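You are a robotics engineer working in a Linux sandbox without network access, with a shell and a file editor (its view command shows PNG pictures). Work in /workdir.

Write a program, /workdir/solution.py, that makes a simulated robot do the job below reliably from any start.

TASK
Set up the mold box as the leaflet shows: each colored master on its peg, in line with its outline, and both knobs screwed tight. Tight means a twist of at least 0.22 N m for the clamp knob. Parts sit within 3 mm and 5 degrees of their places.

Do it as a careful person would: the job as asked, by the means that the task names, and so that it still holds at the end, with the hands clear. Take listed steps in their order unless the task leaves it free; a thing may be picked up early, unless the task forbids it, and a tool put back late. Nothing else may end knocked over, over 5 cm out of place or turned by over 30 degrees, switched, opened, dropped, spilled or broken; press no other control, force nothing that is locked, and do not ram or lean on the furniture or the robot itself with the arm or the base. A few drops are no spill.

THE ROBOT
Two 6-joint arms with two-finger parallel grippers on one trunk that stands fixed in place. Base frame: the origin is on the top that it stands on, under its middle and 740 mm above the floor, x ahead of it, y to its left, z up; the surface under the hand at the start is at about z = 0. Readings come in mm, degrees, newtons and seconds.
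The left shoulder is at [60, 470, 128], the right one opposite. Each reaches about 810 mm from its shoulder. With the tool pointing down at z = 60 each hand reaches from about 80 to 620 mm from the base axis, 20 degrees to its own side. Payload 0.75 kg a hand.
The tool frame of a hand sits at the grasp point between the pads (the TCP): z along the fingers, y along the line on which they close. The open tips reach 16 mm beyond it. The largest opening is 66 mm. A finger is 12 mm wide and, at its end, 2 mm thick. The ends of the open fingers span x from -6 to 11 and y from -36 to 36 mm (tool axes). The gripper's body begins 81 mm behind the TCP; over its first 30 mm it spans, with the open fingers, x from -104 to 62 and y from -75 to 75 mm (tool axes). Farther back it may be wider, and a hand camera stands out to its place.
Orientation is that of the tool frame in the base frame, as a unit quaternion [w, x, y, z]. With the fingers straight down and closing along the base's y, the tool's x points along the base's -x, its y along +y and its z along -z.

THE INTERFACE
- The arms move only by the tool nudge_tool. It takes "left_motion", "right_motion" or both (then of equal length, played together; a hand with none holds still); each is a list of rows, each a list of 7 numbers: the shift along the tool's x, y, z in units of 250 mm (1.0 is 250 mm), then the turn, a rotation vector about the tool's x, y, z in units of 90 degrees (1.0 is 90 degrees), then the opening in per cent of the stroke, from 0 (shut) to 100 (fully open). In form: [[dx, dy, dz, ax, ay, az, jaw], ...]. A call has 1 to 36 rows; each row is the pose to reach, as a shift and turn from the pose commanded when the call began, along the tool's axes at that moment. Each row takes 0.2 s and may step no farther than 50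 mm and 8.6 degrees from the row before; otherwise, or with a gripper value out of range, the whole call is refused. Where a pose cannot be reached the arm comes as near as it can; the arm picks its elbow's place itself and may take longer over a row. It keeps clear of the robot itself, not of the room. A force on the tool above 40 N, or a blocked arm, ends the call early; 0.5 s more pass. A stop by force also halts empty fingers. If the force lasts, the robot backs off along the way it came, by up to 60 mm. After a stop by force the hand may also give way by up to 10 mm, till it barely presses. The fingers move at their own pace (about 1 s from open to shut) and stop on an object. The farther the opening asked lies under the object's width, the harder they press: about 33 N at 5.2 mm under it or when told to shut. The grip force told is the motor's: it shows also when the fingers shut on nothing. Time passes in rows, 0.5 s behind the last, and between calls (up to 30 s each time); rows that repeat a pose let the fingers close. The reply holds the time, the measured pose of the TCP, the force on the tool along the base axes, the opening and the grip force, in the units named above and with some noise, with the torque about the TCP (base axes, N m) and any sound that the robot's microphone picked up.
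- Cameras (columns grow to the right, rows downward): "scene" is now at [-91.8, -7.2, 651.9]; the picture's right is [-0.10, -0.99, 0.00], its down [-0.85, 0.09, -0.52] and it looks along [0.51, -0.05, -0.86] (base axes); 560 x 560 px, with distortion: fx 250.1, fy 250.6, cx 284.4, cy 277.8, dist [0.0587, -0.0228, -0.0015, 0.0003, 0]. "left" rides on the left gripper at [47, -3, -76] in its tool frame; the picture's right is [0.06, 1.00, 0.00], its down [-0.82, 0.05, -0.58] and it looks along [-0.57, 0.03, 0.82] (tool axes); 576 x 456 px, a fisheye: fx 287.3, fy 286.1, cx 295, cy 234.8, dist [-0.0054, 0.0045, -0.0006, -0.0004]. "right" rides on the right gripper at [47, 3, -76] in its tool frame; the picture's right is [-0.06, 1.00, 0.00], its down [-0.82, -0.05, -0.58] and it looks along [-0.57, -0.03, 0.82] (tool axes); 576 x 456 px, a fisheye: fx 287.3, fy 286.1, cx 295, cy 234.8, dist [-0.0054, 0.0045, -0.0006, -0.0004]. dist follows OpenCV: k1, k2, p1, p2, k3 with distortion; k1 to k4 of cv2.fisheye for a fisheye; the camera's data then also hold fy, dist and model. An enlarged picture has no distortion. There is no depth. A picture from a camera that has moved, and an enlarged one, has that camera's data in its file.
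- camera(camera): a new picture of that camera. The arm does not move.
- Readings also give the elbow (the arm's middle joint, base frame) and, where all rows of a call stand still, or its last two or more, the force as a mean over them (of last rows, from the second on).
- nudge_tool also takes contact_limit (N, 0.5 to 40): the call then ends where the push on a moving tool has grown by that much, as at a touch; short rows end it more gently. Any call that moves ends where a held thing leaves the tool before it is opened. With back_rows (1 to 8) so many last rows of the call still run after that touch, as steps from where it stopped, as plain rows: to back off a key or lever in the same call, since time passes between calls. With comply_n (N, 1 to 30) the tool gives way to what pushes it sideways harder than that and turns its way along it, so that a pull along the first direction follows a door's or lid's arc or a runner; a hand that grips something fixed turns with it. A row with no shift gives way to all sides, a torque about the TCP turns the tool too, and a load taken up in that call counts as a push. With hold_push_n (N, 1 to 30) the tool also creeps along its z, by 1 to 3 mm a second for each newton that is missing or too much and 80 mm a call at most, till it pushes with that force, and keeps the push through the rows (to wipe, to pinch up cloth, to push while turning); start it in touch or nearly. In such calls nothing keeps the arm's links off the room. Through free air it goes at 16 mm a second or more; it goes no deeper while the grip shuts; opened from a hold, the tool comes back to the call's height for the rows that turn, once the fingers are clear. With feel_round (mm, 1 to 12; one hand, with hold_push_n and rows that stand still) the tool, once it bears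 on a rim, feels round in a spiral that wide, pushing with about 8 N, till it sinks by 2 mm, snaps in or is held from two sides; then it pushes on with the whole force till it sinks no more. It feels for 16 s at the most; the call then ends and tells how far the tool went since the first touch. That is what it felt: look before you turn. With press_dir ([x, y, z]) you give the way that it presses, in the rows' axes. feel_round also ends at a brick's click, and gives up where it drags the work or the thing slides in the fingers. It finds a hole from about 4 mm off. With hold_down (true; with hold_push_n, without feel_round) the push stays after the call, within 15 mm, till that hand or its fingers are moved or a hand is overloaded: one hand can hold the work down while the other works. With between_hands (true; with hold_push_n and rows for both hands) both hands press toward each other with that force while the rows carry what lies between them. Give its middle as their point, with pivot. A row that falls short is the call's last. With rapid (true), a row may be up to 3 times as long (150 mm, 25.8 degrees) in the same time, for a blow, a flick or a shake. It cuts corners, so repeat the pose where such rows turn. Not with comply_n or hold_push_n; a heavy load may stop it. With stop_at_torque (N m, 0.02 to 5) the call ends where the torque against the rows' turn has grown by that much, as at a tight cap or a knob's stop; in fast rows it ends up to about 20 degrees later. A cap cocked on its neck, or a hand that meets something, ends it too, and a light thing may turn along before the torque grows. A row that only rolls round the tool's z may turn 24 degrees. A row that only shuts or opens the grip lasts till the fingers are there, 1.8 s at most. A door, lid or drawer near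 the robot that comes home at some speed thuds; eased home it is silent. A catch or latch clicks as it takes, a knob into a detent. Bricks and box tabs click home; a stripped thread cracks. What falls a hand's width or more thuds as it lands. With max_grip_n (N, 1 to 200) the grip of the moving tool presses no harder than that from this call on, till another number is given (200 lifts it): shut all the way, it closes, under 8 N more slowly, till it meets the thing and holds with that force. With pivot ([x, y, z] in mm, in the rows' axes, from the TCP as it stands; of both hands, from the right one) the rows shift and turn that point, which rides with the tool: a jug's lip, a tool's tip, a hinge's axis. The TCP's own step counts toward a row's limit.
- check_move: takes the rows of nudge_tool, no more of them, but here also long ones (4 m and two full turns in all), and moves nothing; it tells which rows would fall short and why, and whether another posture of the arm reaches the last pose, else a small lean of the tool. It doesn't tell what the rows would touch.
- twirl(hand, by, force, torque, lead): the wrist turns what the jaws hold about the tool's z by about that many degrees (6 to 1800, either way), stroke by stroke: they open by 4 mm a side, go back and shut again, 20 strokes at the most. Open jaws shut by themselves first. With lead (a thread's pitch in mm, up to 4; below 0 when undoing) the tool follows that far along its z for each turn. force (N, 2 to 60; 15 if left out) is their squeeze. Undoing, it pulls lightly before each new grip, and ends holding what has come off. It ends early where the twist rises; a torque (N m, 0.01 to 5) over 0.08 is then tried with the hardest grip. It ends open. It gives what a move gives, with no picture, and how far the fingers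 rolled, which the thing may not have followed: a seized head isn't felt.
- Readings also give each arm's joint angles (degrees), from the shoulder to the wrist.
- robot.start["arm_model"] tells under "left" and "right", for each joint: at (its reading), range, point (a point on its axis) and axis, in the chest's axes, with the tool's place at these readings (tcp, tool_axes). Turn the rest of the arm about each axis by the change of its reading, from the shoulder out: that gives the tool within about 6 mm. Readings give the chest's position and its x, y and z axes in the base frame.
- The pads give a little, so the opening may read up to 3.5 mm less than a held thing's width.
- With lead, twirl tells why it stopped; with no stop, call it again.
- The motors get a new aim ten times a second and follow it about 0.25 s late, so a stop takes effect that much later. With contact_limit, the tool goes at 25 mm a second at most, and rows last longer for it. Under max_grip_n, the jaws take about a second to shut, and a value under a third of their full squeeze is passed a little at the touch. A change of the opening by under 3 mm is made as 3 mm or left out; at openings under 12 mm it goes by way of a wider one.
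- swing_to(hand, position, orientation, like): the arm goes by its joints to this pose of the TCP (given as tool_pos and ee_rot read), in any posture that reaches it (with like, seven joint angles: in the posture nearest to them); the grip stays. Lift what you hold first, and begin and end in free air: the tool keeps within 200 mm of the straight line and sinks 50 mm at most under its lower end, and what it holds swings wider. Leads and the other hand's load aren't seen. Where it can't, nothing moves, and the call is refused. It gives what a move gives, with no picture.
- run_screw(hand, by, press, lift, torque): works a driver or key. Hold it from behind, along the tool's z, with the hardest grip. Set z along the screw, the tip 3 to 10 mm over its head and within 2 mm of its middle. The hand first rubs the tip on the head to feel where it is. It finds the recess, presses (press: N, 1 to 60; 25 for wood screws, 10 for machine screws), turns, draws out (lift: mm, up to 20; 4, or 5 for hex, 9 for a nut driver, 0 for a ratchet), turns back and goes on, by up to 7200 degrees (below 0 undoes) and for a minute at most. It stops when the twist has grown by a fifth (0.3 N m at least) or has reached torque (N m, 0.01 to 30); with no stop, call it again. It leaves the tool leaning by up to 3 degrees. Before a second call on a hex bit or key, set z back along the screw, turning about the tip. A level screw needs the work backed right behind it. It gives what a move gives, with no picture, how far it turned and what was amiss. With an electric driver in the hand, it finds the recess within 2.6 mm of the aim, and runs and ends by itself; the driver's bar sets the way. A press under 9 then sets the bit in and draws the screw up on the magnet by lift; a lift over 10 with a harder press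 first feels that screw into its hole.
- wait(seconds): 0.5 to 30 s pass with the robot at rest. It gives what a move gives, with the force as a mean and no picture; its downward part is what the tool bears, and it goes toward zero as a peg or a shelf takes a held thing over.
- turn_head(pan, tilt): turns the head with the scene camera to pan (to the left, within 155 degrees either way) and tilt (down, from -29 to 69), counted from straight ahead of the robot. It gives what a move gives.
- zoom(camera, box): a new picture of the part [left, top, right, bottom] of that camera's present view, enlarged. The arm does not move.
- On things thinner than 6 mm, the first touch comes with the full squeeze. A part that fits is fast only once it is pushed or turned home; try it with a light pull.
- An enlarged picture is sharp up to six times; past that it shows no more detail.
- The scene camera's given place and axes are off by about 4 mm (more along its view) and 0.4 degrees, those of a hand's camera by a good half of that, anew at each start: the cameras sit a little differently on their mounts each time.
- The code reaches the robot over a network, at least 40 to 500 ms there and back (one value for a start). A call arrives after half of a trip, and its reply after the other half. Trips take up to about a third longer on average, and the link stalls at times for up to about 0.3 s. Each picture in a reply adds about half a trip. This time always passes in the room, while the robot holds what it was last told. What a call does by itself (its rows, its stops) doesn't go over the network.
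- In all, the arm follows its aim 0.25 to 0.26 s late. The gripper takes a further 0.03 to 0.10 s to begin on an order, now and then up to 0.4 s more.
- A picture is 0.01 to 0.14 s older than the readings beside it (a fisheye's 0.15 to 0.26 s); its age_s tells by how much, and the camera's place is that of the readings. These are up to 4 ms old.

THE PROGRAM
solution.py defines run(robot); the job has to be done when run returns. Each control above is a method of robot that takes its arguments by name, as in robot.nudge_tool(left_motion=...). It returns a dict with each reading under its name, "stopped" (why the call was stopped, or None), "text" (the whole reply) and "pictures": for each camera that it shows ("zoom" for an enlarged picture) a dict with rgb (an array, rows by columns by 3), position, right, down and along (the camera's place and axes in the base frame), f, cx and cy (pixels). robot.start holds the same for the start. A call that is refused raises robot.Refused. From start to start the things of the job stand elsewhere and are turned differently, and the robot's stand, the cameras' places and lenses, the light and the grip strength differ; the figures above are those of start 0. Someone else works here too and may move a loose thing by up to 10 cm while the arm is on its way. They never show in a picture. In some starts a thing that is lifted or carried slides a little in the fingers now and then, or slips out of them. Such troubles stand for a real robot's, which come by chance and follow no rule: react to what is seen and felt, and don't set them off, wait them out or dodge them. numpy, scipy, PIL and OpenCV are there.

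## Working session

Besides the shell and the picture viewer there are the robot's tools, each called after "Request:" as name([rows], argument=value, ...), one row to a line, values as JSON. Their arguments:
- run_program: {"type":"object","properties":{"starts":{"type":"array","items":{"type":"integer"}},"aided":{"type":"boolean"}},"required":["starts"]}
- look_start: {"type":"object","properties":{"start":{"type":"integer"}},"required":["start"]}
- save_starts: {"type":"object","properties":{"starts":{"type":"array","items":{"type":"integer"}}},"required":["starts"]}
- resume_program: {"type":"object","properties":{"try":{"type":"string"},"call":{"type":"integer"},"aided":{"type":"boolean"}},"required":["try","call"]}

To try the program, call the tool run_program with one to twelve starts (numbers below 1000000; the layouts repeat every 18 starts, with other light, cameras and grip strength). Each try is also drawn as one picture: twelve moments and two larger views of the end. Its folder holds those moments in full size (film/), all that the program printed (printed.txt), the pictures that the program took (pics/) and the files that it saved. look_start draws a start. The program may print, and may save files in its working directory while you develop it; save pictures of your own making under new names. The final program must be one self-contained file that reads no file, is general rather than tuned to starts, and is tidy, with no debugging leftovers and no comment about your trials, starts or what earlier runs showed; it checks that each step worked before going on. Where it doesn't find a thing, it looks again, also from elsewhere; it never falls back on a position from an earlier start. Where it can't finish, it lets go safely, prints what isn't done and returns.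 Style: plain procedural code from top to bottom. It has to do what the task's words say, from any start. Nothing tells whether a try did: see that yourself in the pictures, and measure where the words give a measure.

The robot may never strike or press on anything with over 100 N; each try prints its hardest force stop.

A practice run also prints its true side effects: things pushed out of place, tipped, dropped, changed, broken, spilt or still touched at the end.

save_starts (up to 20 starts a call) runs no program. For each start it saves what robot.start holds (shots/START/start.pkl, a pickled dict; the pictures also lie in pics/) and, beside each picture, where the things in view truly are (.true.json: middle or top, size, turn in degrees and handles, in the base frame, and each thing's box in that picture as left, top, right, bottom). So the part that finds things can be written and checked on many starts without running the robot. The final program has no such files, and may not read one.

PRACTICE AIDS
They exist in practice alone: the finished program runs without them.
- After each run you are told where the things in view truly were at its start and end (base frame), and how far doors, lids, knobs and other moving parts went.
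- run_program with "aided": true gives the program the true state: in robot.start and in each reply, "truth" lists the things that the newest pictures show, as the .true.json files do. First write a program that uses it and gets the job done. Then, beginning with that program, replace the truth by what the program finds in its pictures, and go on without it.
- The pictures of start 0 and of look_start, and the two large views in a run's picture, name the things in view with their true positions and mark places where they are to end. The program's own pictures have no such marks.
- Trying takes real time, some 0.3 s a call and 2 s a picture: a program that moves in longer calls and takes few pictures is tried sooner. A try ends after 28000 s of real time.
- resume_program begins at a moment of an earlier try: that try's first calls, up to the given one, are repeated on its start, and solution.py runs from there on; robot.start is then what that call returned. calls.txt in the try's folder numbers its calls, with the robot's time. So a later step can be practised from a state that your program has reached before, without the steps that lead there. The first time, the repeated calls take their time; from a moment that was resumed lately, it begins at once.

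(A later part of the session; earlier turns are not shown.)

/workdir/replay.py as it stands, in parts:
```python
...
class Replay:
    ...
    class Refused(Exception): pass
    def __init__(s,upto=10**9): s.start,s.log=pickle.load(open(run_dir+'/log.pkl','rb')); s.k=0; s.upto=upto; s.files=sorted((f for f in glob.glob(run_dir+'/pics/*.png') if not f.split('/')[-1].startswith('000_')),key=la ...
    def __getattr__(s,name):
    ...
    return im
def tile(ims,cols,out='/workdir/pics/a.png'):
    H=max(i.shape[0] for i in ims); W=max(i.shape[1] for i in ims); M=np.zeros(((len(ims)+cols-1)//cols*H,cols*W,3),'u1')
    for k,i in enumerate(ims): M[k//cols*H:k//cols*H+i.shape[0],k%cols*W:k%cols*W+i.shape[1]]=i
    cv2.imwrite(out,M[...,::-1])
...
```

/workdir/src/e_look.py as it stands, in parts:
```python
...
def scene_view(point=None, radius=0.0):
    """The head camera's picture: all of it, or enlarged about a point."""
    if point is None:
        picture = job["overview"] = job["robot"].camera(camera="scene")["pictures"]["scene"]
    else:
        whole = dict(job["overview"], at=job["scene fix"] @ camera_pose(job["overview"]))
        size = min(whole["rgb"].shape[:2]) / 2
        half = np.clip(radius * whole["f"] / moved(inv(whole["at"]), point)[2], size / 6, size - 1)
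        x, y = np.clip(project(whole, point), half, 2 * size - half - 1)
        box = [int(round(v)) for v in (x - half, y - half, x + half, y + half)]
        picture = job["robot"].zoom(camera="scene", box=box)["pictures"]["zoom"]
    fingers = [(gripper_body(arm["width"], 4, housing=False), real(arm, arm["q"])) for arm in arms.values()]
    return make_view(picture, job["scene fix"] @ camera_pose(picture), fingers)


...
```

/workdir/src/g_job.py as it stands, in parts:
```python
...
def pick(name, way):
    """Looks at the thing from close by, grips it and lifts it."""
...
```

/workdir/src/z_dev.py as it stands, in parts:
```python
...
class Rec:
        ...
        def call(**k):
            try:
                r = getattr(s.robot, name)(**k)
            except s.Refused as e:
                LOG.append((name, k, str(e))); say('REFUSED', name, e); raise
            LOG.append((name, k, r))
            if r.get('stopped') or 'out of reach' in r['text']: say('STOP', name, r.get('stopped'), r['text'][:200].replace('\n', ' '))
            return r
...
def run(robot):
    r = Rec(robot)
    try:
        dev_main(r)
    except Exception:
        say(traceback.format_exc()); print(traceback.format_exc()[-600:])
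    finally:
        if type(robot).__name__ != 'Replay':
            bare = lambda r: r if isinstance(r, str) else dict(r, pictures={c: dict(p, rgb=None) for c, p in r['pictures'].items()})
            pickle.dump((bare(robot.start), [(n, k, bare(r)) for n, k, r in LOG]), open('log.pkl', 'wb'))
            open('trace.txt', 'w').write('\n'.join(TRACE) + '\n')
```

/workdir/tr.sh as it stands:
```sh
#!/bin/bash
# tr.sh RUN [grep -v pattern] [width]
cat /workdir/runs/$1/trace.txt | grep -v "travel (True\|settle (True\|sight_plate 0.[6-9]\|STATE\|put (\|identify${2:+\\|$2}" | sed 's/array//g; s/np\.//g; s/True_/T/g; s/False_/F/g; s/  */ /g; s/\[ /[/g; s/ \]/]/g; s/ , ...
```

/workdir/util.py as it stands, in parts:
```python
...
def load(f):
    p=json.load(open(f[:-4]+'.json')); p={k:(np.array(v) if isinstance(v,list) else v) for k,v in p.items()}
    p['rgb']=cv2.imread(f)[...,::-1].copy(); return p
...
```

Request:
run_program(starts=[20,21,22,23,24,25,26,27,28,29,30,31])

```text
start 20: the program ran to its end; ended at 1317 s after 415 calls; force stops 0; side effects: none; picture: runs/020_start20/film.png
truly, at the start (base frame, mm): heart master middle [333.0, -146.0, 9.0], turned 168.0 degrees; star master middle [470.0, -51.0, 9.0], turned 15.0 degrees; drop master middle [412.0, -242.0, 9.0], turned -107.0 degrees; hexagon master middle [482.0, -402.0, 9.0], turned -153.0 degrees; long wall middle [322.0, 314.0, 29.0], turned -109.0 degrees; short wall middle [282.0, 328.0, 29.0], turned -109.0 degrees; long wall middle [401.0, 287.0, 29.0], turned -109.0 degrees; short wall middle [361.0, 301.0, 29.0], turned -109.0 degrees; clamp frame middle [171.0, -251.0, 18.0], turned -59.0 degrees; clamp knob middle [476.0, 266.0, 10.0], turned 42.0 degrees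; clamp knob middle [149.0, 159.0, 10.0], turned -159.0 degrees; wall rack middle [342.0, 307.0, 9.0], turned -109.0 degrees; frame rest middle [171.0, -251.0, 7.0], turned -59.0 degrees; leaflet middle [633.0, 106.0, 133.0], turned -88.0 degrees
truly, at the end (base frame, mm): heart master middle [307.0, 84.0, 27.0], turned -89.0 degrees; star master middle [306.0, 17.0, 27.0], turned 54.0 degrees; drop master middle [260.0, 84.0, 27.0], turned -91.0 degrees; hexagon master middle [260.0, 16.0, 27.0], turned -151.0 degrees; long wall middle [231.0, 50.0, 35.0], turned -90.0 degrees; short wall middle [286.0, 124.0, 35.0], turned 0.0 degrees; long wall middle [340.0, 50.0, 35.0], turned -90.0 degrees; short wall middle [285.0, -25.0, 35.0], turned 0.0 degrees; clamp frame middle [285.0, 51.0, 61.0], turned -90.0 degrees; clamp knob middle [476.0, 266.0, 10.0], turned 42.0 degrees; clamp knob middle [149.0, 159.0, 10.0], turned -159.0 degrees; wall rack middle [340.0, 308.0, 9.0], turned -109.0 degrees; frame rest middle [171.0, -251.0, 7.0], turned -59.0 degrees
n r
  File "solution.py", line 1529, in g
    t = time.process_time(); r = f(*a, **k)
                                 ~^^^^^^^^^
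  File "solution.py", line 1296, in bring
    review_table()
    ~~~~~~~~~~~~^^
  File "solution.py", line 1530, in g
    say(name, show(r, *a, **k), '(%.1fs)' % (time.process_time() - t) if time.process_time() - t > 1.5 else '')
              ~~~~^^^^^^^^^^^^
  File "solution.py", line 1558, in <lambda>
    traced(_n, lambda r, *a: (a[0] if isinstance(a[0], str) else '', r))
                                                 ~^^^
IndexError: tuple index out of range

start 21: the program ran to its end; ended at 483 s after 179 calls; force stops 0; side effects: none; picture: runs/020_start21/film.png
truly, at the start (base frame, mm): heart master middle [488.0, -388.0, 9.0], turned 92.0 degrees; star master middle [43.0, -212.0, 9.0], turned 35.0 degrees; drop master middle [159.0, -20.0, 9.0], turned -134.0 degrees; hexagon master middle [153.0, -155.0, 9.0], turned -119.0 degrees; long wall middle [145.0, 236.0, 29.0], turned -104.0 degrees; short wall middle [104.0, 246.0, 29.0], turned -104.0 degrees; long wall middle [227.0, 215.0, 29.0], turned -104.0 degrees; short wall middle [186.0, 226.0, 29.0], turned -104.0 degrees; clamp frame middle [333.0, -321.0, 18.0], turned -80.0 degrees; clamp knob middle [479.0, 308.0, 10.0], turned -64.0 degrees; clamp knob middle [446.0, 0.0, 10.0], turned 17.0 degrees; wall rack middle [165.0, 231.0, 9.0], turned -104.0 degrees; frame rest middle [333.0, -321.0, 7.0], turned -80.0 degrees; leaflet middle [627.0, -87.0, 133.0], turned -84.0 degrees
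truly, at the end (base frame, mm): heart master middle [308.0, -16.0, 27.0], turned -90.0 degrees; star master middle [308.0, -82.0, 27.0], turned -17.0 degrees; drop master middle [261.0, -16.0, 27.0], turned -89.0 degrees; hexagon master middle [260.0, -84.0, 27.0], turned -90.0 degrees; long wall middle [231.0, -50.0, 35.0], turned -90.0 degrees; short wall middle [105.0, 246.0, 29.0], turned -104.0 degrees; long wall middle [340.0, -50.0, 35.0], turned -90.0 degrees; short wall middle [186.0, 227.0, 29.0], turned -104.0 degrees; clamp frame middle [333.0, -321.0, 18.0], turned -80.0 degrees; clamp knob middle [479.0, 308.0, 10.0], turned -64.0 degrees; clamp knob middle [446.0, 0.0, 10.0], turned 17.0 degrees; frame rest middle [333.0, -321.0, 7.0], turned -80.0 degrees; wall rack middle [166.0, 232.0, 9.0], turned -104.0 degrees
n r
  File "solution.py", line 1529, in g
    t = time.process_time(); r = f(*a, **k)
                                 ~^^^^^^^^^
  File "solution.py", line 1296, in bring
    review_table()
    ~~~~~~~~~~~~^^
  File "solution.py", line 1530, in g
    say(name, show(r, *a, **k), '(%.1fs)' % (time.process_time() - t) if time.process_time() - t > 1.5 else '')
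              ~~~~^^^^^^^^^^^^
  File "solution.py", line 1558, in <lambda>
    traced(_n, lambda r, *a: (a[0] if isinstance(a[0], str) else '', r))
                                                 ~^^^
IndexError: tuple index out of range

start 22: the program ran to its end; ended at 731 s after 255 calls; force stops 0; side effects: none; picture: runs/020_start22/film.png
truly, at the start (base frame, mm): heart master middle [535.0, -350.0, 9.0], turned -23.0 degrees; star master middle [122.0, -43.0, 9.0], turned 47.0 degrees; drop master middle [457.0, -329.0, 9.0], turned -150.0 degrees; hexagon master middle [426.0, -91.0, 9.0], turned -160.0 degrees; long wall middle [342.0, 346.0, 29.0], turned -76.0 degrees; short wall middle [301.0, 336.0, 29.0], turned -76.0 degrees; long wall middle [423.0, 367.0, 29.0], turned -76.0 degrees; short wall middle [382.0, 357.0, 29.0], turned -76.0 degrees; clamp frame middle [201.0, -269.0, 18.0], turned -74.0 degrees; clamp knob middle [549.0, 355.0, 10.0], turned -93.0 degrees; clamp knob middle [437.0, 107.0, 10.0], turned -71.0 degrees; wall rack middle [362.0, 352.0, 9.0], turned -76.0 degrees; leaflet middle [593.0, 72.0, 133.0], turned -94.0 degrees; frame rest middle [201.0, -269.0, 7.0], turned -74.0 degrees
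truly, at the end (base frame, mm): heart master middle [307.0, 84.0, 27.0], turned -92.0 degrees; star master middle [305.0, 17.0, 27.0], turned 54.0 degrees; drop master middle [261.0, 84.0, 27.0], turned -90.0 degrees; hexagon master middle [260.0, 16.0, 27.0], turned 150.0 degrees; long wall middle [231.0, 50.0, 35.0], turned -90.0 degrees; short wall middle [285.0, 124.0, 35.0], turned 0.0 degrees; long wall middle [339.0, 50.0, 35.0], turned -90.0 degrees; short wall middle [285.0, -24.0, 35.0], turned 0.0 degrees; clamp frame middle [285.0, 51.0, 61.0], turned -90.0 degrees; clamp knob middle [549.0, 355.0, 10.0], turned -93.0 degrees; clamp knob middle [437.0, 107.0, 10.0], turned -71.0 degrees; wall rack middle [353.0, 350.0, 9.0], turned -76.0 degrees; frame rest middle [201.0, -269.0, 7.0], turned -74.0 degrees
n r
  File "solution.py", line 1529, in g
    t = time.process_time(); r = f(*a, **k)
                                 ~^^^^^^^^^
  File "solution.py", line 1296, in bring
    review_table()
    ~~~~~~~~~~~~^^
  File "solution.py", line 1530, in g
    say(name, show(r, *a, **k), '(%.1fs)' % (time.process_time() - t) if time.process_time() - t > 1.5 else '')
              ~~~~^^^^^^^^^^^^
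  File "solution.py", line 1558, in <lambda>
    traced(_n, lambda r, *a: (a[0] if isinstance(a[0], str) else '', r))
                                                 ~^^^
IndexError: tuple index out of range

start 23: the program ran to its end; ended at 621 s after 242 calls; force stops 0; side effects: none; picture: runs/020_start23/film.png
truly, at the start (base frame, mm): heart master middle [434.0, -411.0, 9.0], turned 16.0 degrees; star master middle [90.0, -140.0, 9.0], turned -146.0 degrees; drop master middle [365.0, -412.0, 9.0], turned -123.0 degrees; hexagon master middle [419.0, -264.0, 9.0], turned 92.0 degrees; long wall middle [312.0, 287.0, 29.0], turned -87.0 degrees; short wall middle [270.0, 285.0, 29.0], turned -87.0 degrees; long wall middle [396.0, 291.0, 29.0], turned -87.0 degrees; short wall middle [354.0, 289.0, 29.0], turned -87.0 degrees; clamp frame middle [278.0, -224.0, 18.0], turned -84.0 degrees; clamp knob middle [210.0, 175.0, 10.0], turned -78.0 degrees; clamp knob middle [446.0, 115.0, 10.0], turned -51.0 degrees; frame rest middle [278.0, -224.0, 7.0], turned -84.0 degrees; leaflet middle [592.0, 35.0, 133.0], turned -91.0 degrees; wall rack middle [333.0, 288.0, 9.0], turned -87.0 degrees
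truly, at the end (base frame, mm): heart master middle [308.0, 34.0, 27.0], turned -90.0 degrees; star master middle [308.0, -36.0, 27.0], turned -161.0 degrees; drop master middle [261.0, 34.0, 27.0], turned -90.0 degrees; hexagon master middle [260.0, -34.0, 27.0], turned 150.0 degrees; long wall middle [310.0, 287.0, 29.0], turned -87.0 degrees; short wall middle [268.0, 285.0, 29.0], turned -87.0 degrees; long wall middle [369.0, 276.0, 26.0], turned -87.0 degrees; short wall middle [351.0, 289.0, 29.0], turned -87.0 degrees; clamp frame middle [278.0, -224.0, 18.0], turned -84.0 degrees; clamp knob middle [210.0, 175.0, 10.0], turned -78.0 degrees; clamp knob middle [446.0, 115.0, 10.0], turned -51.0 degrees; wall rack middle [331.0, 288.0, 9.0], turned -87.0 degrees; frame rest middle [278.0, -224.0, 7.0], turned -84.0 degrees
Not done: the long wall is not in its place, and the steps after it are left.

start 24: the program ran to its end; ended at 620 s after 224 calls; force stops 0; side effects: none; picture: runs/020_start24/film.png
truly, at the start (base frame, mm): heart master middle [547.0, -447.0, 9.0], turned 59.0 degrees; star master middle [359.0, 117.0, 9.0], turned -35.0 degrees; drop master middle [141.0, -211.0, 9.0], turned 68.0 degrees; hexagon master middle [447.0, -244.0, 9.0], turned 147.0 degrees; long wall middle [169.0, 235.0, 29.0], turned -72.0 degrees; short wall middle [129.0, 222.0, 29.0], turned -72.0 degrees; long wall middle [249.0, 262.0, 29.0], turned -72.0 degrees; short wall middle [209.0, 249.0, 29.0], turned -72.0 degrees; clamp frame middle [331.0, -386.0, 18.0], turned -96.0 degrees; clamp knob middle [443.0, -47.0, 10.0], turned 118.0 degrees; clamp knob middle [179.0, -35.0, 10.0], turned -58.0 degrees; frame rest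 middle [331.0, -386.0, 7.0], turned -96.0 degrees; wall rack middle [189.0, 242.0, 9.0], turned -72.0 degrees; leaflet middle [609.0, -85.0, 133.0], turned -92.0 degrees
truly, at the end (base frame, mm): heart master middle [307.0, -16.0, 27.0], turned -90.0 degrees; star master middle [307.0, -82.0, 27.0], turned -18.0 degrees; drop master middle [261.0, -16.0, 27.0], turned -90.0 degrees; hexagon master middle [260.0, -84.0, 27.0], turned 150.0 degrees; long wall middle [230.0, -50.0, 35.0], turned -90.0 degrees; short wall middle [128.0, 222.0, 29.0], turned -71.0 degrees; long wall middle [340.0, -50.0, 35.0], turned -90.0 degrees; short wall middle [207.0, 249.0, 29.0], turned -71.0 degrees; clamp frame middle [331.0, -386.0, 18.0], turned -96.0 degrees; clamp knob middle [443.0, -47.0, 10.0], turned 118.0 degrees; clamp knob middle [179.0, -35.0, 10.0], turned -58.0 degrees; frame rest middle [331.0, -386.0, 7.0], turned -96.0 degrees; wall rack middle [188.0, 242.0, 9.0], turned -71.0 degrees
n r
  File "solution.py", line 1529, in g
    t = time.process_time(); r = f(*a, **k)
                                 ~^^^^^^^^^
  File "solution.py", line 1296, in bring
    review_table()
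    ~~~~~~~~~~~~^^
  File "solution.py", line 1530, in g
    say(name, show(r, *a, **k), '(%.1fs)' % (time.process_time() - t) if time.process_time() - t > 1.5 else '')
              ~~~~^^^^^^^^^^^^
  File "solution.py", line 1558, in <lambda>
    traced(_n, lambda r, *a: (a[0] if isinstance(a[0], str) else '', r))
                                                 ~^^^
IndexError: tuple index out of range

start 25: the program ran to its end; ended at 191 s after 74 calls; force stops 0; side effects: none; picture: runs/020_start25/film.png
truly, at the start (base frame, mm): heart master middle [377.0, -383.0, 9.0], turned 53.0 degrees; star master middle [117.0, 4.0, 9.0], turned 70.0 degrees; drop master middle [542.0, -391.0, 9.0], turned -68.0 degrees; hexagon master middle [410.0, -131.0, 9.0], turned -54.0 degrees; long wall middle [252.0, 271.0, 29.0], turned -96.0 degrees; short wall middle [211.0, 276.0, 29.0], turned -96.0 degrees; long wall middle [336.0, 262.0, 29.0], turned -96.0 degrees; short wall middle [294.0, 267.0, 29.0], turned -96.0 degrees; clamp frame middle [186.0, -281.0, 18.0], turned -72.0 degrees; clamp knob middle [479.0, 345.0, 10.0], turned 27.0 degrees; clamp knob middle [146.0, 109.0, 10.0], turned 167.0 degrees; leaflet middle [571.0, -120.0, 133.0], turned -89.0 degrees; frame rest middle [186.0, -281.0, 7.0], turned -72.0 degrees; wall rack middle [273.0, 269.0, 9.0], turned -96.0 degrees
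truly, at the end (base frame, mm): heart master middle [377.0, -383.0, 9.0], turned 53.0 degrees; star master middle [117.0, 4.0, 9.0], turned 70.0 degrees; drop master middle [542.0, -391.0, 9.0], turned -68.0 degrees; hexagon master middle [260.0, -84.0, 27.0], turned -90.0 degrees; long wall middle [252.0, 271.0, 29.0], turned -96.0 degrees; short wall middle [211.0, 276.0, 29.0], turned -96.0 degrees; long wall middle [336.0, 262.0, 29.0], turned -96.0 degrees; short wall middle [294.0, 267.0, 29.0], turned -96.0 degrees; clamp frame middle [186.0, -281.0, 18.0], turned -72.0 degrees; clamp knob middle [479.0, 345.0, 10.0], turned 27.0 degrees; clamp knob middle [146.0, 109.0, 10.0], turned 167.0 degrees; wall rack middle [273.0, 269.0, 9.0], turned -96.0 degrees; frame rest middle [186.0, -281.0, 7.0], turned -72.0 degrees; leaflet middle [571.0, -120.0, 133.0], turned -89.0 degrees
n r
  File "solution.py", line 1529, in g
    t = time.process_time(); r = f(*a, **k)
                                 ~^^^^^^^^^
  File "solution.py", line 1296, in bring
    review_table()
    ~~~~~~~~~~~~^^
  File "solution.py", line 1530, in g
    say(name, show(r, *a, **k), '(%.1fs)' % (time.process_time() - t) if time.process_time() - t > 1.5 else '')
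              ~~~~^^^^^^^^^^^^
  File "solution.py", line 1558, in <lambda>
    traced(_n, lambda r, *a: (a[0] if isinstance(a[0], str) else '', r))
                                                 ~^^^
IndexError: tuple index out of range

start 26: the program ran to its end; ended at 238 s after 88 calls; force stops 0; side effects: none; picture: runs/020_start26/film.png
truly, at the start (base frame, mm): heart master middle [400.0, -177.0, 9.0], turned 77.0 degrees; star master middle [399.0, 97.0, 9.0], turned 109.0 degrees; drop master middle [370.0, -243.0, 9.0], turned -30.0 degrees; hexagon master middle [331.0, -344.0, 9.0], turned -129.0 degrees; long wall middle [371.0, 332.0, 29.0], turned -98.0 degrees; short wall middle [329.0, 338.0, 29.0], turned -98.0 degrees; long wall middle [454.0, 321.0, 29.0], turned -98.0 degrees; short wall middle [413.0, 327.0, 29.0], turned -98.0 degrees; clamp frame middle [170.0, -232.0, 18.0], turned -92.0 degrees; clamp knob middle [43.0, 327.0, 10.0], turned -84.0 degrees; clamp knob middle [468.0, 60.0, 10.0], turned -177.0 degrees; frame rest middle [170.0, -232.0, 7.0], turned -92.0 degrees; wall rack middle [392.0, 330.0, 9.0], turned -98.0 degrees; leaflet middle [606.0, 167.0, 133.0], turned -89.0 degrees
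truly, at the end (base frame, mm): heart master middle [400.0, -177.0, 9.0], turned 77.0 degrees; star master middle [399.0, 97.0, 9.0], turned 109.0 degrees; drop master middle [370.0, -243.0, 9.0], turned -30.0 degrees; hexagon master middle [244.0, -365.0, 9.0], turned -121.0 degrees; long wall middle [371.0, 332.0, 29.0], turned -98.0 degrees; short wall middle [329.0, 338.0, 29.0], turned -98.0 degrees; long wall middle [454.0, 321.0, 29.0], turned -98.0 degrees; short wall middle [413.0, 327.0, 29.0], turned -98.0 degrees; clamp frame middle [170.0, -232.0, 18.0], turned -92.0 degrees; clamp knob middle [43.0, 327.0, 10.0], turned -84.0 degrees; clamp knob middle [468.0, 60.0, 10.0], turned -177.0 degrees; wall rack middle [392.0, 330.0, 9.0], turned -98.0 degrees; frame rest middle [170.0, -232.0, 7.0], turned -92.0 degrees; leaflet middle [606.0, 167.0, 133.0], turned -89.0 degrees
Not done: the hexagon is not in its place, and the steps after it are left.

start 27: the program ran to its end; ended at 1683 s after 527 calls; force stops 0; side effects: none; picture: runs/020_start27/film.png
truly, at the start (base frame, mm): heart master middle [541.0, -289.0, 9.0], turned -108.0 degrees; star master middle [388.0, -212.0, 9.0], turned 122.0 degrees; drop master middle [383.0, -108.0, 9.0], turned -54.0 degrees; hexagon master middle [256.0, -426.0, 9.0], turned -133.0 degrees; long wall middle [184.0, 263.0, 29.0], turned -91.0 degrees; short wall middle [142.0, 264.0, 29.0], turned -91.0 degrees; long wall middle [268.0, 261.0, 29.0], turned -91.0 degrees; short wall middle [226.0, 262.0, 29.0], turned -91.0 degrees; clamp frame middle [231.0, -235.0, 18.0], turned -102.0 degrees; clamp knob middle [333.0, 423.0, 10.0], turned -119.0 degrees; clamp knob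 middle [367.0, 257.0, 10.0], turned -36.0 degrees; wall rack middle [205.0, 262.0, 9.0], turned -91.0 degrees; frame rest middle [231.0, -235.0, 7.0], turned -102.0 degrees; leaflet middle [577.0, 45.0, 133.0], turned -91.0 degrees
truly, at the end (base frame, mm): heart master middle [95.0, -62.0, 9.0], turned 136.0 degrees; star master middle [256.0, -33.0, 27.0], turned 54.0 degrees; drop master middle [211.0, 34.0, 27.0], turned -90.0 degrees; hexagon master middle [210.0, -34.0, 27.0], turned -90.0 degrees; long wall middle [184.0, 263.0, 29.0], turned -91.0 degrees; short wall middle [142.0, 264.0, 29.0], turned -91.0 degrees; long wall middle [268.0, 261.0, 29.0], turned -91.0 degrees; short wall middle [226.0, 262.0, 29.0], turned -91.0 degrees; clamp frame middle [231.0, -235.0, 18.0], turned -102.0 degrees; clamp knob middle [333.0, 423.0, 10.0], turned -119.0 degrees; clamp knob middle [367.0, 257.0, 10.0], turned -36.0 degrees; wall rack middle [205.0, 262.0, 9.0], turned -91.0 degrees; frame rest middle [231.0, -235.0, 7.0], turned -102.0 degrees
Not done: the heart is not in its place, and the steps after it are left.

start 28: the program ran to its end; ended at 1278 s after 427 calls; force stops 0; side effects: none; picture: runs/020_start28/film.png
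truly, at the start (base frame, mm): heart master middle [511.0, -404.0, 9.0], turned 154.0 degrees; star master middle [474.0, -273.0, 9.0], turned 122.0 degrees; drop master middle [122.0, 52.0, 9.0], turned 94.0 degrees; hexagon master middle [142.0, -192.0, 9.0], turned -66.0 degrees; long wall middle [309.0, 256.0, 29.0], turned -74.0 degrees; short wall middle [269.0, 244.0, 29.0], turned -74.0 degrees; long wall middle [390.0, 279.0, 29.0], turned -74.0 degrees; short wall middle [349.0, 268.0, 29.0], turned -74.0 degrees; clamp frame middle [342.0, -243.0, 18.0], turned -97.0 degrees; clamp knob middle [170.0, 260.0, 10.0], turned 178.0 degrees; clamp knob middle [387.0, 79.0, 10.0], turned -30.0 degrees; frame rest middle [342.0, -243.0, 7.0], turned -97.0 degrees; wall rack middle [329.0, 262.0, 9.0], turned -74.0 degrees; leaflet middle [585.0, 27.0, 133.0], turned -76.0 degrees
truly, at the end (base frame, mm): heart master middle [308.0, 34.0, 27.0], turned -88.0 degrees; star master middle [305.0, -35.0, 27.0], turned 127.0 degrees; drop master middle [261.0, 34.0, 27.0], turned -91.0 degrees; hexagon master middle [260.0, -34.0, 27.0], turned -31.0 degrees; long wall middle [339.0, 1.0, 35.0], turned -90.0 degrees; short wall middle [267.0, 244.0, 29.0], turned -74.0 degrees; long wall middle [386.0, 190.0, 25.0], turned -75.0 degrees; short wall middle [345.0, 268.0, 29.0], turned -74.0 degrees; clamp frame middle [342.0, -243.0, 18.0], turned -97.0 degrees; clamp knob middle [170.0, 260.0, 10.0], turned 178.0 degrees; clamp knob middle [387.0, 79.0, 10.0], turned -30.0 degrees; wall rack middle [327.0, 262.0, 9.0], turned -74.0 degrees; frame rest middle [342.0, -243.0, 7.0], turned -97.0 degrees
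Not done: the long wall is not in its place, and the steps after it are left.

start 29: the program ran to its end; ended at 423 s after 164 calls; force stops 0; side effects: none; picture: runs/020_start29/film.png
truly, at the start (base frame, mm): heart master middle [424.0, -401.0, 9.0], turned -107.0 degrees; star master middle [379.0, -92.0, 9.0], turned 27.0 degrees; drop master middle [426.0, -222.0, 9.0], turned -25.0 degrees; hexagon master middle [80.0, -267.0, 9.0], turned 36.0 degrees; long wall middle [292.0, 203.0, 29.0], turned -101.0 degrees; short wall middle [251.0, 211.0, 29.0], turned -101.0 degrees; long wall middle [374.0, 187.0, 29.0], turned -101.0 degrees; short wall middle [333.0, 195.0, 29.0], turned -101.0 degrees; clamp frame middle [264.0, -389.0, 18.0], turned -91.0 degrees; clamp knob middle [388.0, 0.0, 10.0], turned 17.0 degrees; clamp knob middle [163.0, 189.0, 10.0], turned -136.0 degrees; wall rack middle [312.0, 199.0, 9.0], turned -101.0 degrees; leaflet middle [563.0, -174.0, 133.0], turned -89.0 degrees; frame rest middle [264.0, -389.0, 7.0], turned -91.0 degrees
truly, at the end (base frame, mm): heart master middle [257.0, -66.0, 27.0], turned -92.0 degrees; star master middle [259.0, -134.0, 27.0], turned -87.0 degrees; drop master middle [211.0, -66.0, 27.0], turned -91.0 degrees; hexagon master middle [210.0, -134.0, 27.0], turned 30.0 degrees; long wall middle [180.0, -100.0, 35.0], turned -90.0 degrees; short wall middle [248.0, 213.0, 29.0], turned -102.0 degrees; long wall middle [290.0, -100.0, 35.0], turned -90.0 degrees; short wall middle [330.0, 196.0, 29.0], turned -102.0 degrees; clamp frame middle [264.0, -389.0, 18.0], turned -91.0 degrees; clamp knob middle [388.0, 0.0, 10.0], turned 17.0 degrees; clamp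 knob middle [163.0, 189.0, 10.0], turned -136.0 degrees; frame rest middle [264.0, -389.0, 7.0], turned -91.0 degrees; wall rack middle [309.0, 200.0, 9.0], turned -102.0 degrees; leaflet middle [563.0, -174.0, 133.0], turned -89.0 degrees
n r
  File "solution.py", line 1529, in g
    t = time.process_time(); r = f(*a, **k)
                                 ~^^^^^^^^^
  File "solution.py", line 1296, in bring
    review_table()
    ~~~~~~~~~~~~^^
  File "solution.py", line 1530, in g
    say(name, show(r, *a, **k), '(%.1fs)' % (time.process_time() - t) if time.process_time() - t > 1.5 else '')
              ~~~~^^^^^^^^^^^^
  File "solution.py", line 1558, in <lambda>
    traced(_n, lambda r, *a: (a[0] if isinstance(a[0], str) else '', r))
                                                 ~^^^
IndexError: tuple index out of range

start 30: the program ran to its end; ended at 856 s after 280 calls; force stops 0; side effects: none; picture: runs/020_start30/film.png
truly, at the start (base frame, mm): heart master middle [507.0, -244.0, 9.0], turned -166.0 degrees; star master middle [430.0, -89.0, 9.0], turned -162.0 degrees; drop master middle [148.0, 37.0, 9.0], turned -66.0 degrees; hexagon master middle [423.0, 48.0, 9.0], turned -69.0 degrees; long wall middle [290.0, 316.0, 29.0], turned -81.0 degrees; short wall middle [248.0, 310.0, 29.0], turned -81.0 degrees; long wall middle [372.0, 330.0, 29.0], turned -81.0 degrees; short wall middle [331.0, 323.0, 29.0], turned -81.0 degrees; clamp frame middle [196.0, -265.0, 18.0], turned -68.0 degrees; clamp knob middle [489.0, 345.0, 10.0], turned 69.0 degrees; clamp knob middle [144.0, 181.0, 10.0], turned -71.0 degrees; wall rack middle [310.0, 320.0, 9.0], turned -81.0 degrees; leaflet middle [631.0, 67.0, 133.0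], turned -96.0 degrees; frame rest middle [196.0, -265.0, 7.0], turned -68.0 degrees
truly, at the end (base frame, mm): heart master middle [308.0, 84.0, 27.0], turned -89.0 degrees; star master middle [309.0, 16.0, 27.0], turned -90.0 degrees; drop master middle [261.0, 84.0, 27.0], turned -89.0 degrees; hexagon master middle [260.0, 16.0, 27.0], turned -150.0 degrees; long wall middle [230.0, 50.0, 35.0], turned -90.0 degrees; short wall middle [285.0, 124.0, 35.0], turned 0.0 degrees; long wall middle [339.0, 50.0, 35.0], turned -90.0 degrees; short wall middle [285.0, -25.0, 35.0], turned 0.0 degrees; clamp frame middle [285.0, 51.0, 61.0], turned -90.0 degrees; clamp knob middle [489.0, 345.0, 10.0], turned 69.0 degrees; clamp knob middle [144.0, 181.0, 10.0], turned -71.0 degrees; wall rack middle [308.0, 320.0, 9.0], turned -81.0 degrees; frame rest middle [196.0, -265.0, 7.0], turned -68.0 degrees
n r
  File "solution.py", line 1529, in g
    t = time.process_time(); r = f(*a, **k)
                                 ~^^^^^^^^^
  File "solution.py", line 1296, in bring
    review_table()
    ~~~~~~~~~~~~^^
  File "solution.py", line 1530, in g
    say(name, show(r, *a, **k), '(%.1fs)' % (time.process_time() - t) if time.process_time() - t > 1.5 else '')
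              ~~~~^^^^^^^^^^^^
  File "solution.py", line 1558, in <lambda>
    traced(_n, lambda r, *a: (a[0] if isinstance(a[0], str) else '', r))
                                                 ~^^^
IndexError: tuple index out of range

start 31: the program ran to its end; ended at 682 s after 251 calls; force stops 0; side effects: none; picture: runs/020_start31/film.png
truly, at the start (base frame, mm): heart master middle [380.0, -276.0, 9.0], turned -162.0 degrees; star master middle [441.0, 235.0, 9.0], turned 94.0 degrees; drop master middle [413.0, -57.0, 9.0], turned 92.0 degrees; hexagon master middle [523.0, -210.0, 9.0], turned -64.0 degrees; long wall middle [230.0, 320.0, 29.0], turned -102.0 degrees; short wall middle [189.0, 329.0, 29.0], turned -102.0 degrees; long wall middle [312.0, 302.0, 29.0], turned -102.0 degrees; short wall middle [271.0, 311.0, 29.0], turned -102.0 degrees; clamp frame middle [178.0, -216.0, 18.0], turned -68.0 degrees; clamp knob middle [421.0, 17.0, 10.0], turned -96.0 degrees; clamp knob middle [550.0, 379.0, 10.0], turned -136.0 degrees; wall rack middle [250.0, 316.0, 9.0], turned -102.0 degrees; frame rest middle [178.0, -216.0, 7.0], turned -68.0 degrees; leaflet middle [608.0, 93.0, 133.0], turned -92.0 degrees
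truly, at the end (base frame, mm): heart master middle [308.0, 84.0, 27.0], turned -90.0 degrees; star master middle [308.0, 14.0, 27.0], turned -161.0 degrees; drop master middle [261.0, 84.0, 27.0], turned -90.0 degrees; hexagon master middle [260.0, 16.0, 27.0], turned -31.0 degrees; long wall middle [231.0, 50.0, 35.0], turned -90.0 degrees; short wall middle [285.0, 124.0, 35.0], turned 180.0 degrees; long wall middle [339.0, 50.0, 35.0], turned -90.0 degrees; short wall middle [285.0, -25.0, 35.0], turned 0.0 degrees; clamp frame middle [286.0, 51.0, 61.0], turned -90.0 degrees; clamp knob middle [421.0, 17.0, 10.0], turned -96.0 degrees; clamp knob middle [550.0, 379.0, 10.0], turned -136.0 degrees; wall rack middle [250.0, 317.0, 9.0], turned -102.0 degrees; frame rest middle [178.0, -216.0, 7.0], turned -68.0 degrees
n r
  File "solution.py", line 1529, in g
    t = time.process_time(); r = f(*a, **k)
                                 ~^^^^^^^^^
  File "solution.py", line 1296, in bring
    review_table()
    ~~~~~~~~~~~~^^
  File "solution.py", line 1530, in g
    say(name, show(r, *a, **k), '(%.1fs)' % (time.process_time() - t) if time.process_time() - t > 1.5 else '')
              ~~~~^^^^^^^^^^^^
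  File "solution.py", line 1558, in <lambda>
    traced(_n, lambda r, *a: (a[0] if isinstance(a[0], str) else '', r))
                                                 ~^^^
IndexError: tuple index out of range
```

```bash
cd /workdir; sed -i "s/(a\[0\] if isinstance(a\[0\], str) else '', r)/(a[0] if a and isinstance(a[0], str) else '', r)/" src/z_dev.py; sed -i "s/print(traceback.format_exc()\[-600:\])/print(traceback.format_exc()[-200:])/" src/z_dev.py; cat > summ.py <<'E'
"""summ.py PREFIX: one line of events per run"""
import sys,glob,re
for d in sorted(glob.glob('/workdir/runs/'+sys.argv[1]+'*')):
    try: L=open(d+'/trace.txt').read().split('\n')
    except: continue
    out=[]; pushes=0
    for l in L:
        m=re.match(r'\[(\d+)\] +(\S+) (.*)',l)
        if not m: continue
        n,k,rest=m.groups(); T='True' in rest.split('(array')[0].split('array')[0][:40]
        if k=='pick':
            nm=rest.split("'")[1]; out.append(('|' if True else '')+nm[:2]+nm[-1]*nm[-1].isdigit()+('' if re.match(r"\('[^']*', (np\.)?True",rest) else '!pick@'+n))
        elif k=='push': pushes+=1
        elif k=='press_home': out.append('p%d'%pushes+('' if T else '!')); pushes=0
        elif k=='STOP': out.append('STOP@'+n+(':left' if 'left the tool' in rest else ':force' if 'force' in rest[:90] else ':torque' if 'torque' in rest[:90] else ':'+rest[11:60]))
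        elif k=='set_down': out.append('down'+('' if T else '!'))
        elif k=='unload': out.append('unload')
        elif k=='look_again': out.append('look'+('' if T else '!'))
        elif k=='check_seat' and not T: out.append('seat!@'+n)
        elif k in('start_thread','run_down') and not T: out.append(k+'!')
        elif k=='tighten': out.append('t'+rest[1:4])
        elif k=='travel' and not T: out.append('travel!@'+n)
        elif k=='REFUSED': out.append('REFUSED@'+n)
        elif k=='find_part' and not T and out[-1:]!=['nf']: out.append('nf')
    print(d.split('start')[1],' '.join(out))
E
python summ.py 020
```

```text
20 |he p4 |dr p3 |st p3 |he p5! p5! p6! down unload |he p4! p4! p8! down unload |he p3 |lo2 p3 |lo1 p5 |sh2 p5 |sh1 p5 |fr p3
21 |he p2 |dr p3 |st p3 |he p3 |lo2 p3 |lo1 p3
22 |he p3 |dr p3 |st p2 |he p2 seat!@128 look |lo2 p3 |lo1 p4 |sh2 p5 |sh1 p8 |fr p4
23 |he p3 |dr p3 |st p3 |he p5 |lo2 STOP@138:left travel!@138 unload nf look |lo2!pick@152 nf look! nf look! nf look! nf look! nf look |lo2!pick@241
24 nf |he p2 |dr p5 |st p3 |he p5! p6 |lo2 p3 |lo1 p3
25 nf |he p3
26 |he!pick@40 look |he!pick@51 |he!pick@58 |he!pick@65 |he!pick@73 |he!pick@80 |he!pick@87
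27 |he p2 |dr p3 |st p3 |he p4 seat!@128 look |he p5! p5 seat!@170 look |he p5! p5! p5! down unload |he p5! p5! p5! down unload |he p5! p5! p5! down unload |he p5! p5! p5! down unload |he p5! p5! p5! down unload
28 |he p3 |dr p3 seat!@83 look |st p3 |he p3 |lo2 STOP@137:left travel!@137 unload nf look |lo2 p6! p6! p6! down unload |lo2 p6! p6! p6! down unload |lo2 p6! p6! p5! down unload |lo2 p3 |lo1!pick@405 look! look |lo1!pick@412 look |lo1!pick@417 look! look! look |lo1!pick@426
29 |he p2 |dr p3 |st p3 |he p3 |lo2 p3 |lo1 p2
30 |he p5! p2 |dr p2 |st p4 |he p4 |lo2 p6 |lo1 p6 |sh2 p5 |sh1 p5 |fr p5
31 |he p3 |dr p3 |st p3 |he p5 |lo2 p3 |lo1 p3 |sh2 p6 |sh1 p5 |fr p3
```

```bash
cd /workdir; ./tr.sh 020_start26 | sed -n '/calibrate/,$p' | tail -n +2 | sed -n '/calibrate/,$p' | head -24; echo; ./tr.sh 020_start23 | awk -F'[][]' '$2>=130 && $2<=153'; echo;  ./tr.sh 020_start28 | awk -F'[][]' '$2>=130 && $2<=175'
```

```text
[38] calibrate (True, ([-1.1, -0.5, -0.1, 4.8, -2.7, 0.8, -6.1, -7.9, -1.2, -0.3, -0.4, 1., -0.3, 0.1, 0.1])) 
[40] fit#62 sight_thing 0.00 0 [-0.1 0.2 -0. -0. 0. -0.1]
[40] pick ('hexagon', False, ('right', 0.9, 'lean', 0, 'toolyaw', 30, 18, ([261., 14.5, 18., 30.])), 50.0) 
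[42] find_near_seat ('hexagon', True) 
[42] look_again ('hexagon', True) 
[45] fit#67 sight_thing 1.00 49 [11. 2.7 -2.7 0. 0. -1.4]
[51] pick ('hexagon', False, ('left', 1.0, 'lean', 0, 'toolyaw', -90, 18, ([261., 14.5, 18., -90.])), 26.1) 
[53] fit#68 sight_thing 0.91 69 [-6.1 -0.4 -1.2 -0. -0.2 0.1]
[58] pick ('hexagon', False, ('left', 1.3, 'lean', 0, 'toolyaw', -90, 18, ([261., 14.5, 18., -90.])), 27.7) 
[60] fit#69 sight_thing 1.00 78 [-0.4 -0.1 -0.4 -0. -0.2 0.]
[65] pick ('hexagon', False, ('left', 1.7, 'lean', 0, 'toolyaw', -90, 18, ([261., 14.5, 18., -90.])), 27.7) 
[67] fit#70 sight_thing 0.82 64 [0. 0.2 -0.3 -0.1 -0.2 -0.1]
[73] pick ('hexagon', False, ('left', 2.0, 'lean', 0, 'toolyaw', -90, 18, ([261., 14.5, 18., -90.])), 27.7) 
[75] fit#71 sight_thing 1.00 77 [-0.3 -0.1 -0.2 -0. -0.2 -0.]
[80] pick ('hexagon', False, ('left', 2.2, 'lean', 0, 'toolyaw', -90, 18, ([261., 14.5, 18., -90.])), 27.7) 
[82] fit#72 sight_thing 0.95 74 [0.1 -0.1 -0.1 -0.1 -0.2 -0.]
[87] pick ('hexagon', False, ('left', 2.3, 'lean', 0, 'toolyaw', -90, 18, ([261., 14.5, 18., -90.])), 27.7) 
[87] bring ('hexagon', False) (4.8s)

[133] fit#100 sight_thing 0.99 112 [-1.3 -0.5 0. 0.1 0. -0.1]
[137] pick ('long wall 2', True, ('left', 1.2, 'lean', 0, 'toolyaw', -90, 18, ([343.5, -0.1, 12., -89.8])), 7.
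[138] STOP nudge_tool stopped in row 7 (left hand): the held thing left the tool; the commanded pose is now th
[138] travel (False, 'left', ([343.4, 20.7, 81.3]), ([-37.1, -206.1, -42.2])) 
[139] unload ('', None) 
[142] find_near_seat ('long wall 2', False) 
[145] find_part ('long wall 2', False) (2.3s)
[147] find_part ('long wall 2', False) 
[149] find_part ('long wall 2', True) 
[149] search_by_hand ('long wall 2', True) (2.7s)
[149] look_again ('long wall 2', True) (5.5s)
[152] fit#136 sight_thing 0.14 8 [-10.3 -1.6 -0.1 0. 0. 0.1]
[152] pick ('long wall 2', False, ('right', 1.9, 'lean', 14, 'toolyaw', 90, 18, ([343.5, -0.1, 12., 90.2])), 2

[132] fit#126 sight_thing 1.00 115 [0.3 -1. 0.7 -0.1 0. 0.]
[136] pick ('long wall 2', True, ('left', 1.2, 'lean', 0, 'toolyaw', -90, 18, ([335.1, 0.4, 12., -89.9])), 6.9
[137] STOP nudge_tool stopped in row 9 (left hand): the held thing left the tool; the commanded pose is now th
[137] travel (False, 'left', ([335.1, 21.2, 82.6]), ([-21.2, -143.1, -42.9])) 
[138] unload ('', None) 
[141] find_near_seat ('long wall 2', False) 
[145] find_part ('long wall 2', False) (3.1s)
[147] find_part ('long wall 2', False) 
[149] find_part ('long wall 2', True) 
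[149] search_by_hand ('long wall 2', True) (2.4s)
[149] look_again ('long wall 2', True) (6.0s)
[151] fit#162 sight_thing 0.81 35 [-2.5 -3.1 0.3 -0. -0. 0.]
[155] pick ('long wall 2', True, ('left', 1.7, 'lean', 0, 'toolyaw', -90, 18, ([335.1, 0.4, 12., -89.9])), 6.9
[158] fit#164 sight_load 0.38 91 [0.2 -1. 5.2 -0. -0. 0.1]
[158] fit#165 sight_load 0.40 97 [0.1 -2.2 5.5 -0.1 -0. -0.]
[158] fit#166 sight_load 0.42 93 [0.1 9. 3.1 4.8 -0.1 -0.]
[158] fit#167 sight_load 0.23 52 [0. -6.6 2.4 -1.2 0.6 0.4]
[158] fit#168 sight_load 0.33 87 [0.1 3.2 0.4 10.8 0. 0.]
[158] fit#169 sight_load 0.20 45 [0.5 -8.7 -1.9 -0.9 0.4 0.7]
[158] fit#170 sight_load 0.19 41 [-0. -1.4 6.8 4. 0.6 0.4]
[158] fit#171 sight_load 0.35 88 [0.1 0.5 8.3 4.8 -0. 0.]
[158] fit#172 sight_load 0.18 39 [0.5 -5.6 2.6 2.4 0.6 0.7]
[158] fit#173 sight_load 0.35 89 [0.1 3.5 5.4 10.8 0. 0.]
[158] fit#174 sight_load 0.18 38 [1.1 -6.5 -2.4 2. 0.2 1.]
[164] fit#176 sight_load 0.45 98 [0. -1. 0.5 -0. -0.1 -0.]
[164] fit#177 sight_load 0.45 99 [0. -1.2 0.5 -0.1 -0.1 -0.]
[164] fit#178 sight_load 0.44 99 [0. 1.3 -1.7 4.9 -0.1 -0.]
[164] fit#179 sight_load 0.44 98 [0. -2.8 2.5 -5.1 -0.1 -0.1]
[164] fit#180 sight_load 0.12 25 [-0.1 -0. -1.3 3.4 0. -0.6]
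[164] fit#181 sight_load 0.15 33 [0.4 -0.4 -1.3 -1.3 -0.1 0.7]
[164] fit#182 sight_load 0.44 98 [0. -1.1 5.5 -0.1 -0.1 -0.]
[164] fit#183 sight_load 0.45 99 [0. 1.3 3.4 4.9 -0.1 -0.]
[164] fit#184 sight_load 0.19 39 [-0.1 0.5 1. 0.4 0.7 0.5]
[164] fit#185 sight_load 0.19 43 [0.5 1.3 -1.8 4.8 -0.3 -0.6]
[164] fit#186 sight_load 0.17 32 [0.1 -0. -1. -1.6 0.8 0.8]
[166] push 12 [0.4 -2.1 8.9 -0.4 -0.2 0.1] F [4.6 -8.1 3.5] w 6.9
[167] push 10 [0.5 -3.7 5.3 -0.8 -0.5 -0.] F [-3.1 3. 3.3] w 6.9
[168] push 6 [0.8 -4.4 5.6 -1.1 -0.5 -0.] F [2.2 -4.6 11.8] w 6.9
[170] push 41 [-0.2 -0.8 5.8 -0.4 -0.2 -0.2] F [-3.6 6.8 -1.2] w 6.9
[172] push 37 [0.5 -2. 5.6 -0.7 -0.4 -0.3] F [0.7 -1.3 2.3] w 6.9
[174] push 37 [-0.1 -0.1 6.1 -0.3 -0.2 -0.2] F [-4.9 8.8 -1.4] w 6.9
[174] press_home (F, ([-0.1, -0.1, 6.1, -0.3, -0.2, -0.2])) 
```

```bash
cd /workdir; cat > pic.py <<'E'
"""pic.py cols scale RUN:call[,call..] ... : montage of the pictures taken at those calls"""
import sys,pickle,glob,cv2,numpy as np
cols=int(sys.argv[1]); sc=float(sys.argv[2]); ims=[]
for a in sys.argv[3:]:
    run,calls=a.split(':'); d='/workdir/runs/'+run
    s,L=pickle.load(open(d+'/log.pkl','rb'))
    fs=sorted((f for f in glob.glob(d+'/pics/*.png') if not f.split('/')[-1].startswith('000_')),key=lambda f:int(f.split('/')[-1].split('_')[0]))
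    idx={}; j=0
    for k,(n,_,r) in enumerate(L):
        if not isinstance(r,str) and r['pictures']: idx[k+1]=fs[j]; j+=len(r['pictures'])
    for c in calls.split(','):
        c=min((k for k in idx if k>=int(c)),default=max(idx))
        i=cv2.resize(cv2.imread(idx[c]),None,fx=sc,fy=sc,interpolation=cv2.INTER_AREA); cv2.putText(i,f'{run[-7:]}:{c}',(3,14),0,.45,(0,0,255),1); ims.append(i)
H=max(i.shape[0] for i in ims); W=max(i.shape[1] for i in ims); M=np.zeros(((len(ims)+cols-1)//cols*H,cols*W,3),'u1')
for k,i in enumerate(ims): M[k//cols*H:k//cols*H+i.shape[0],k%cols*W:k%cols*W+i.shape[1]]=i
cv2.imwrite('/workdir/pics/a.png',M)
E
python pic.py 3 0.8 020_start26:42,45 020_start23:133,143 020_start28:139,151
```

```text
(no output)
```

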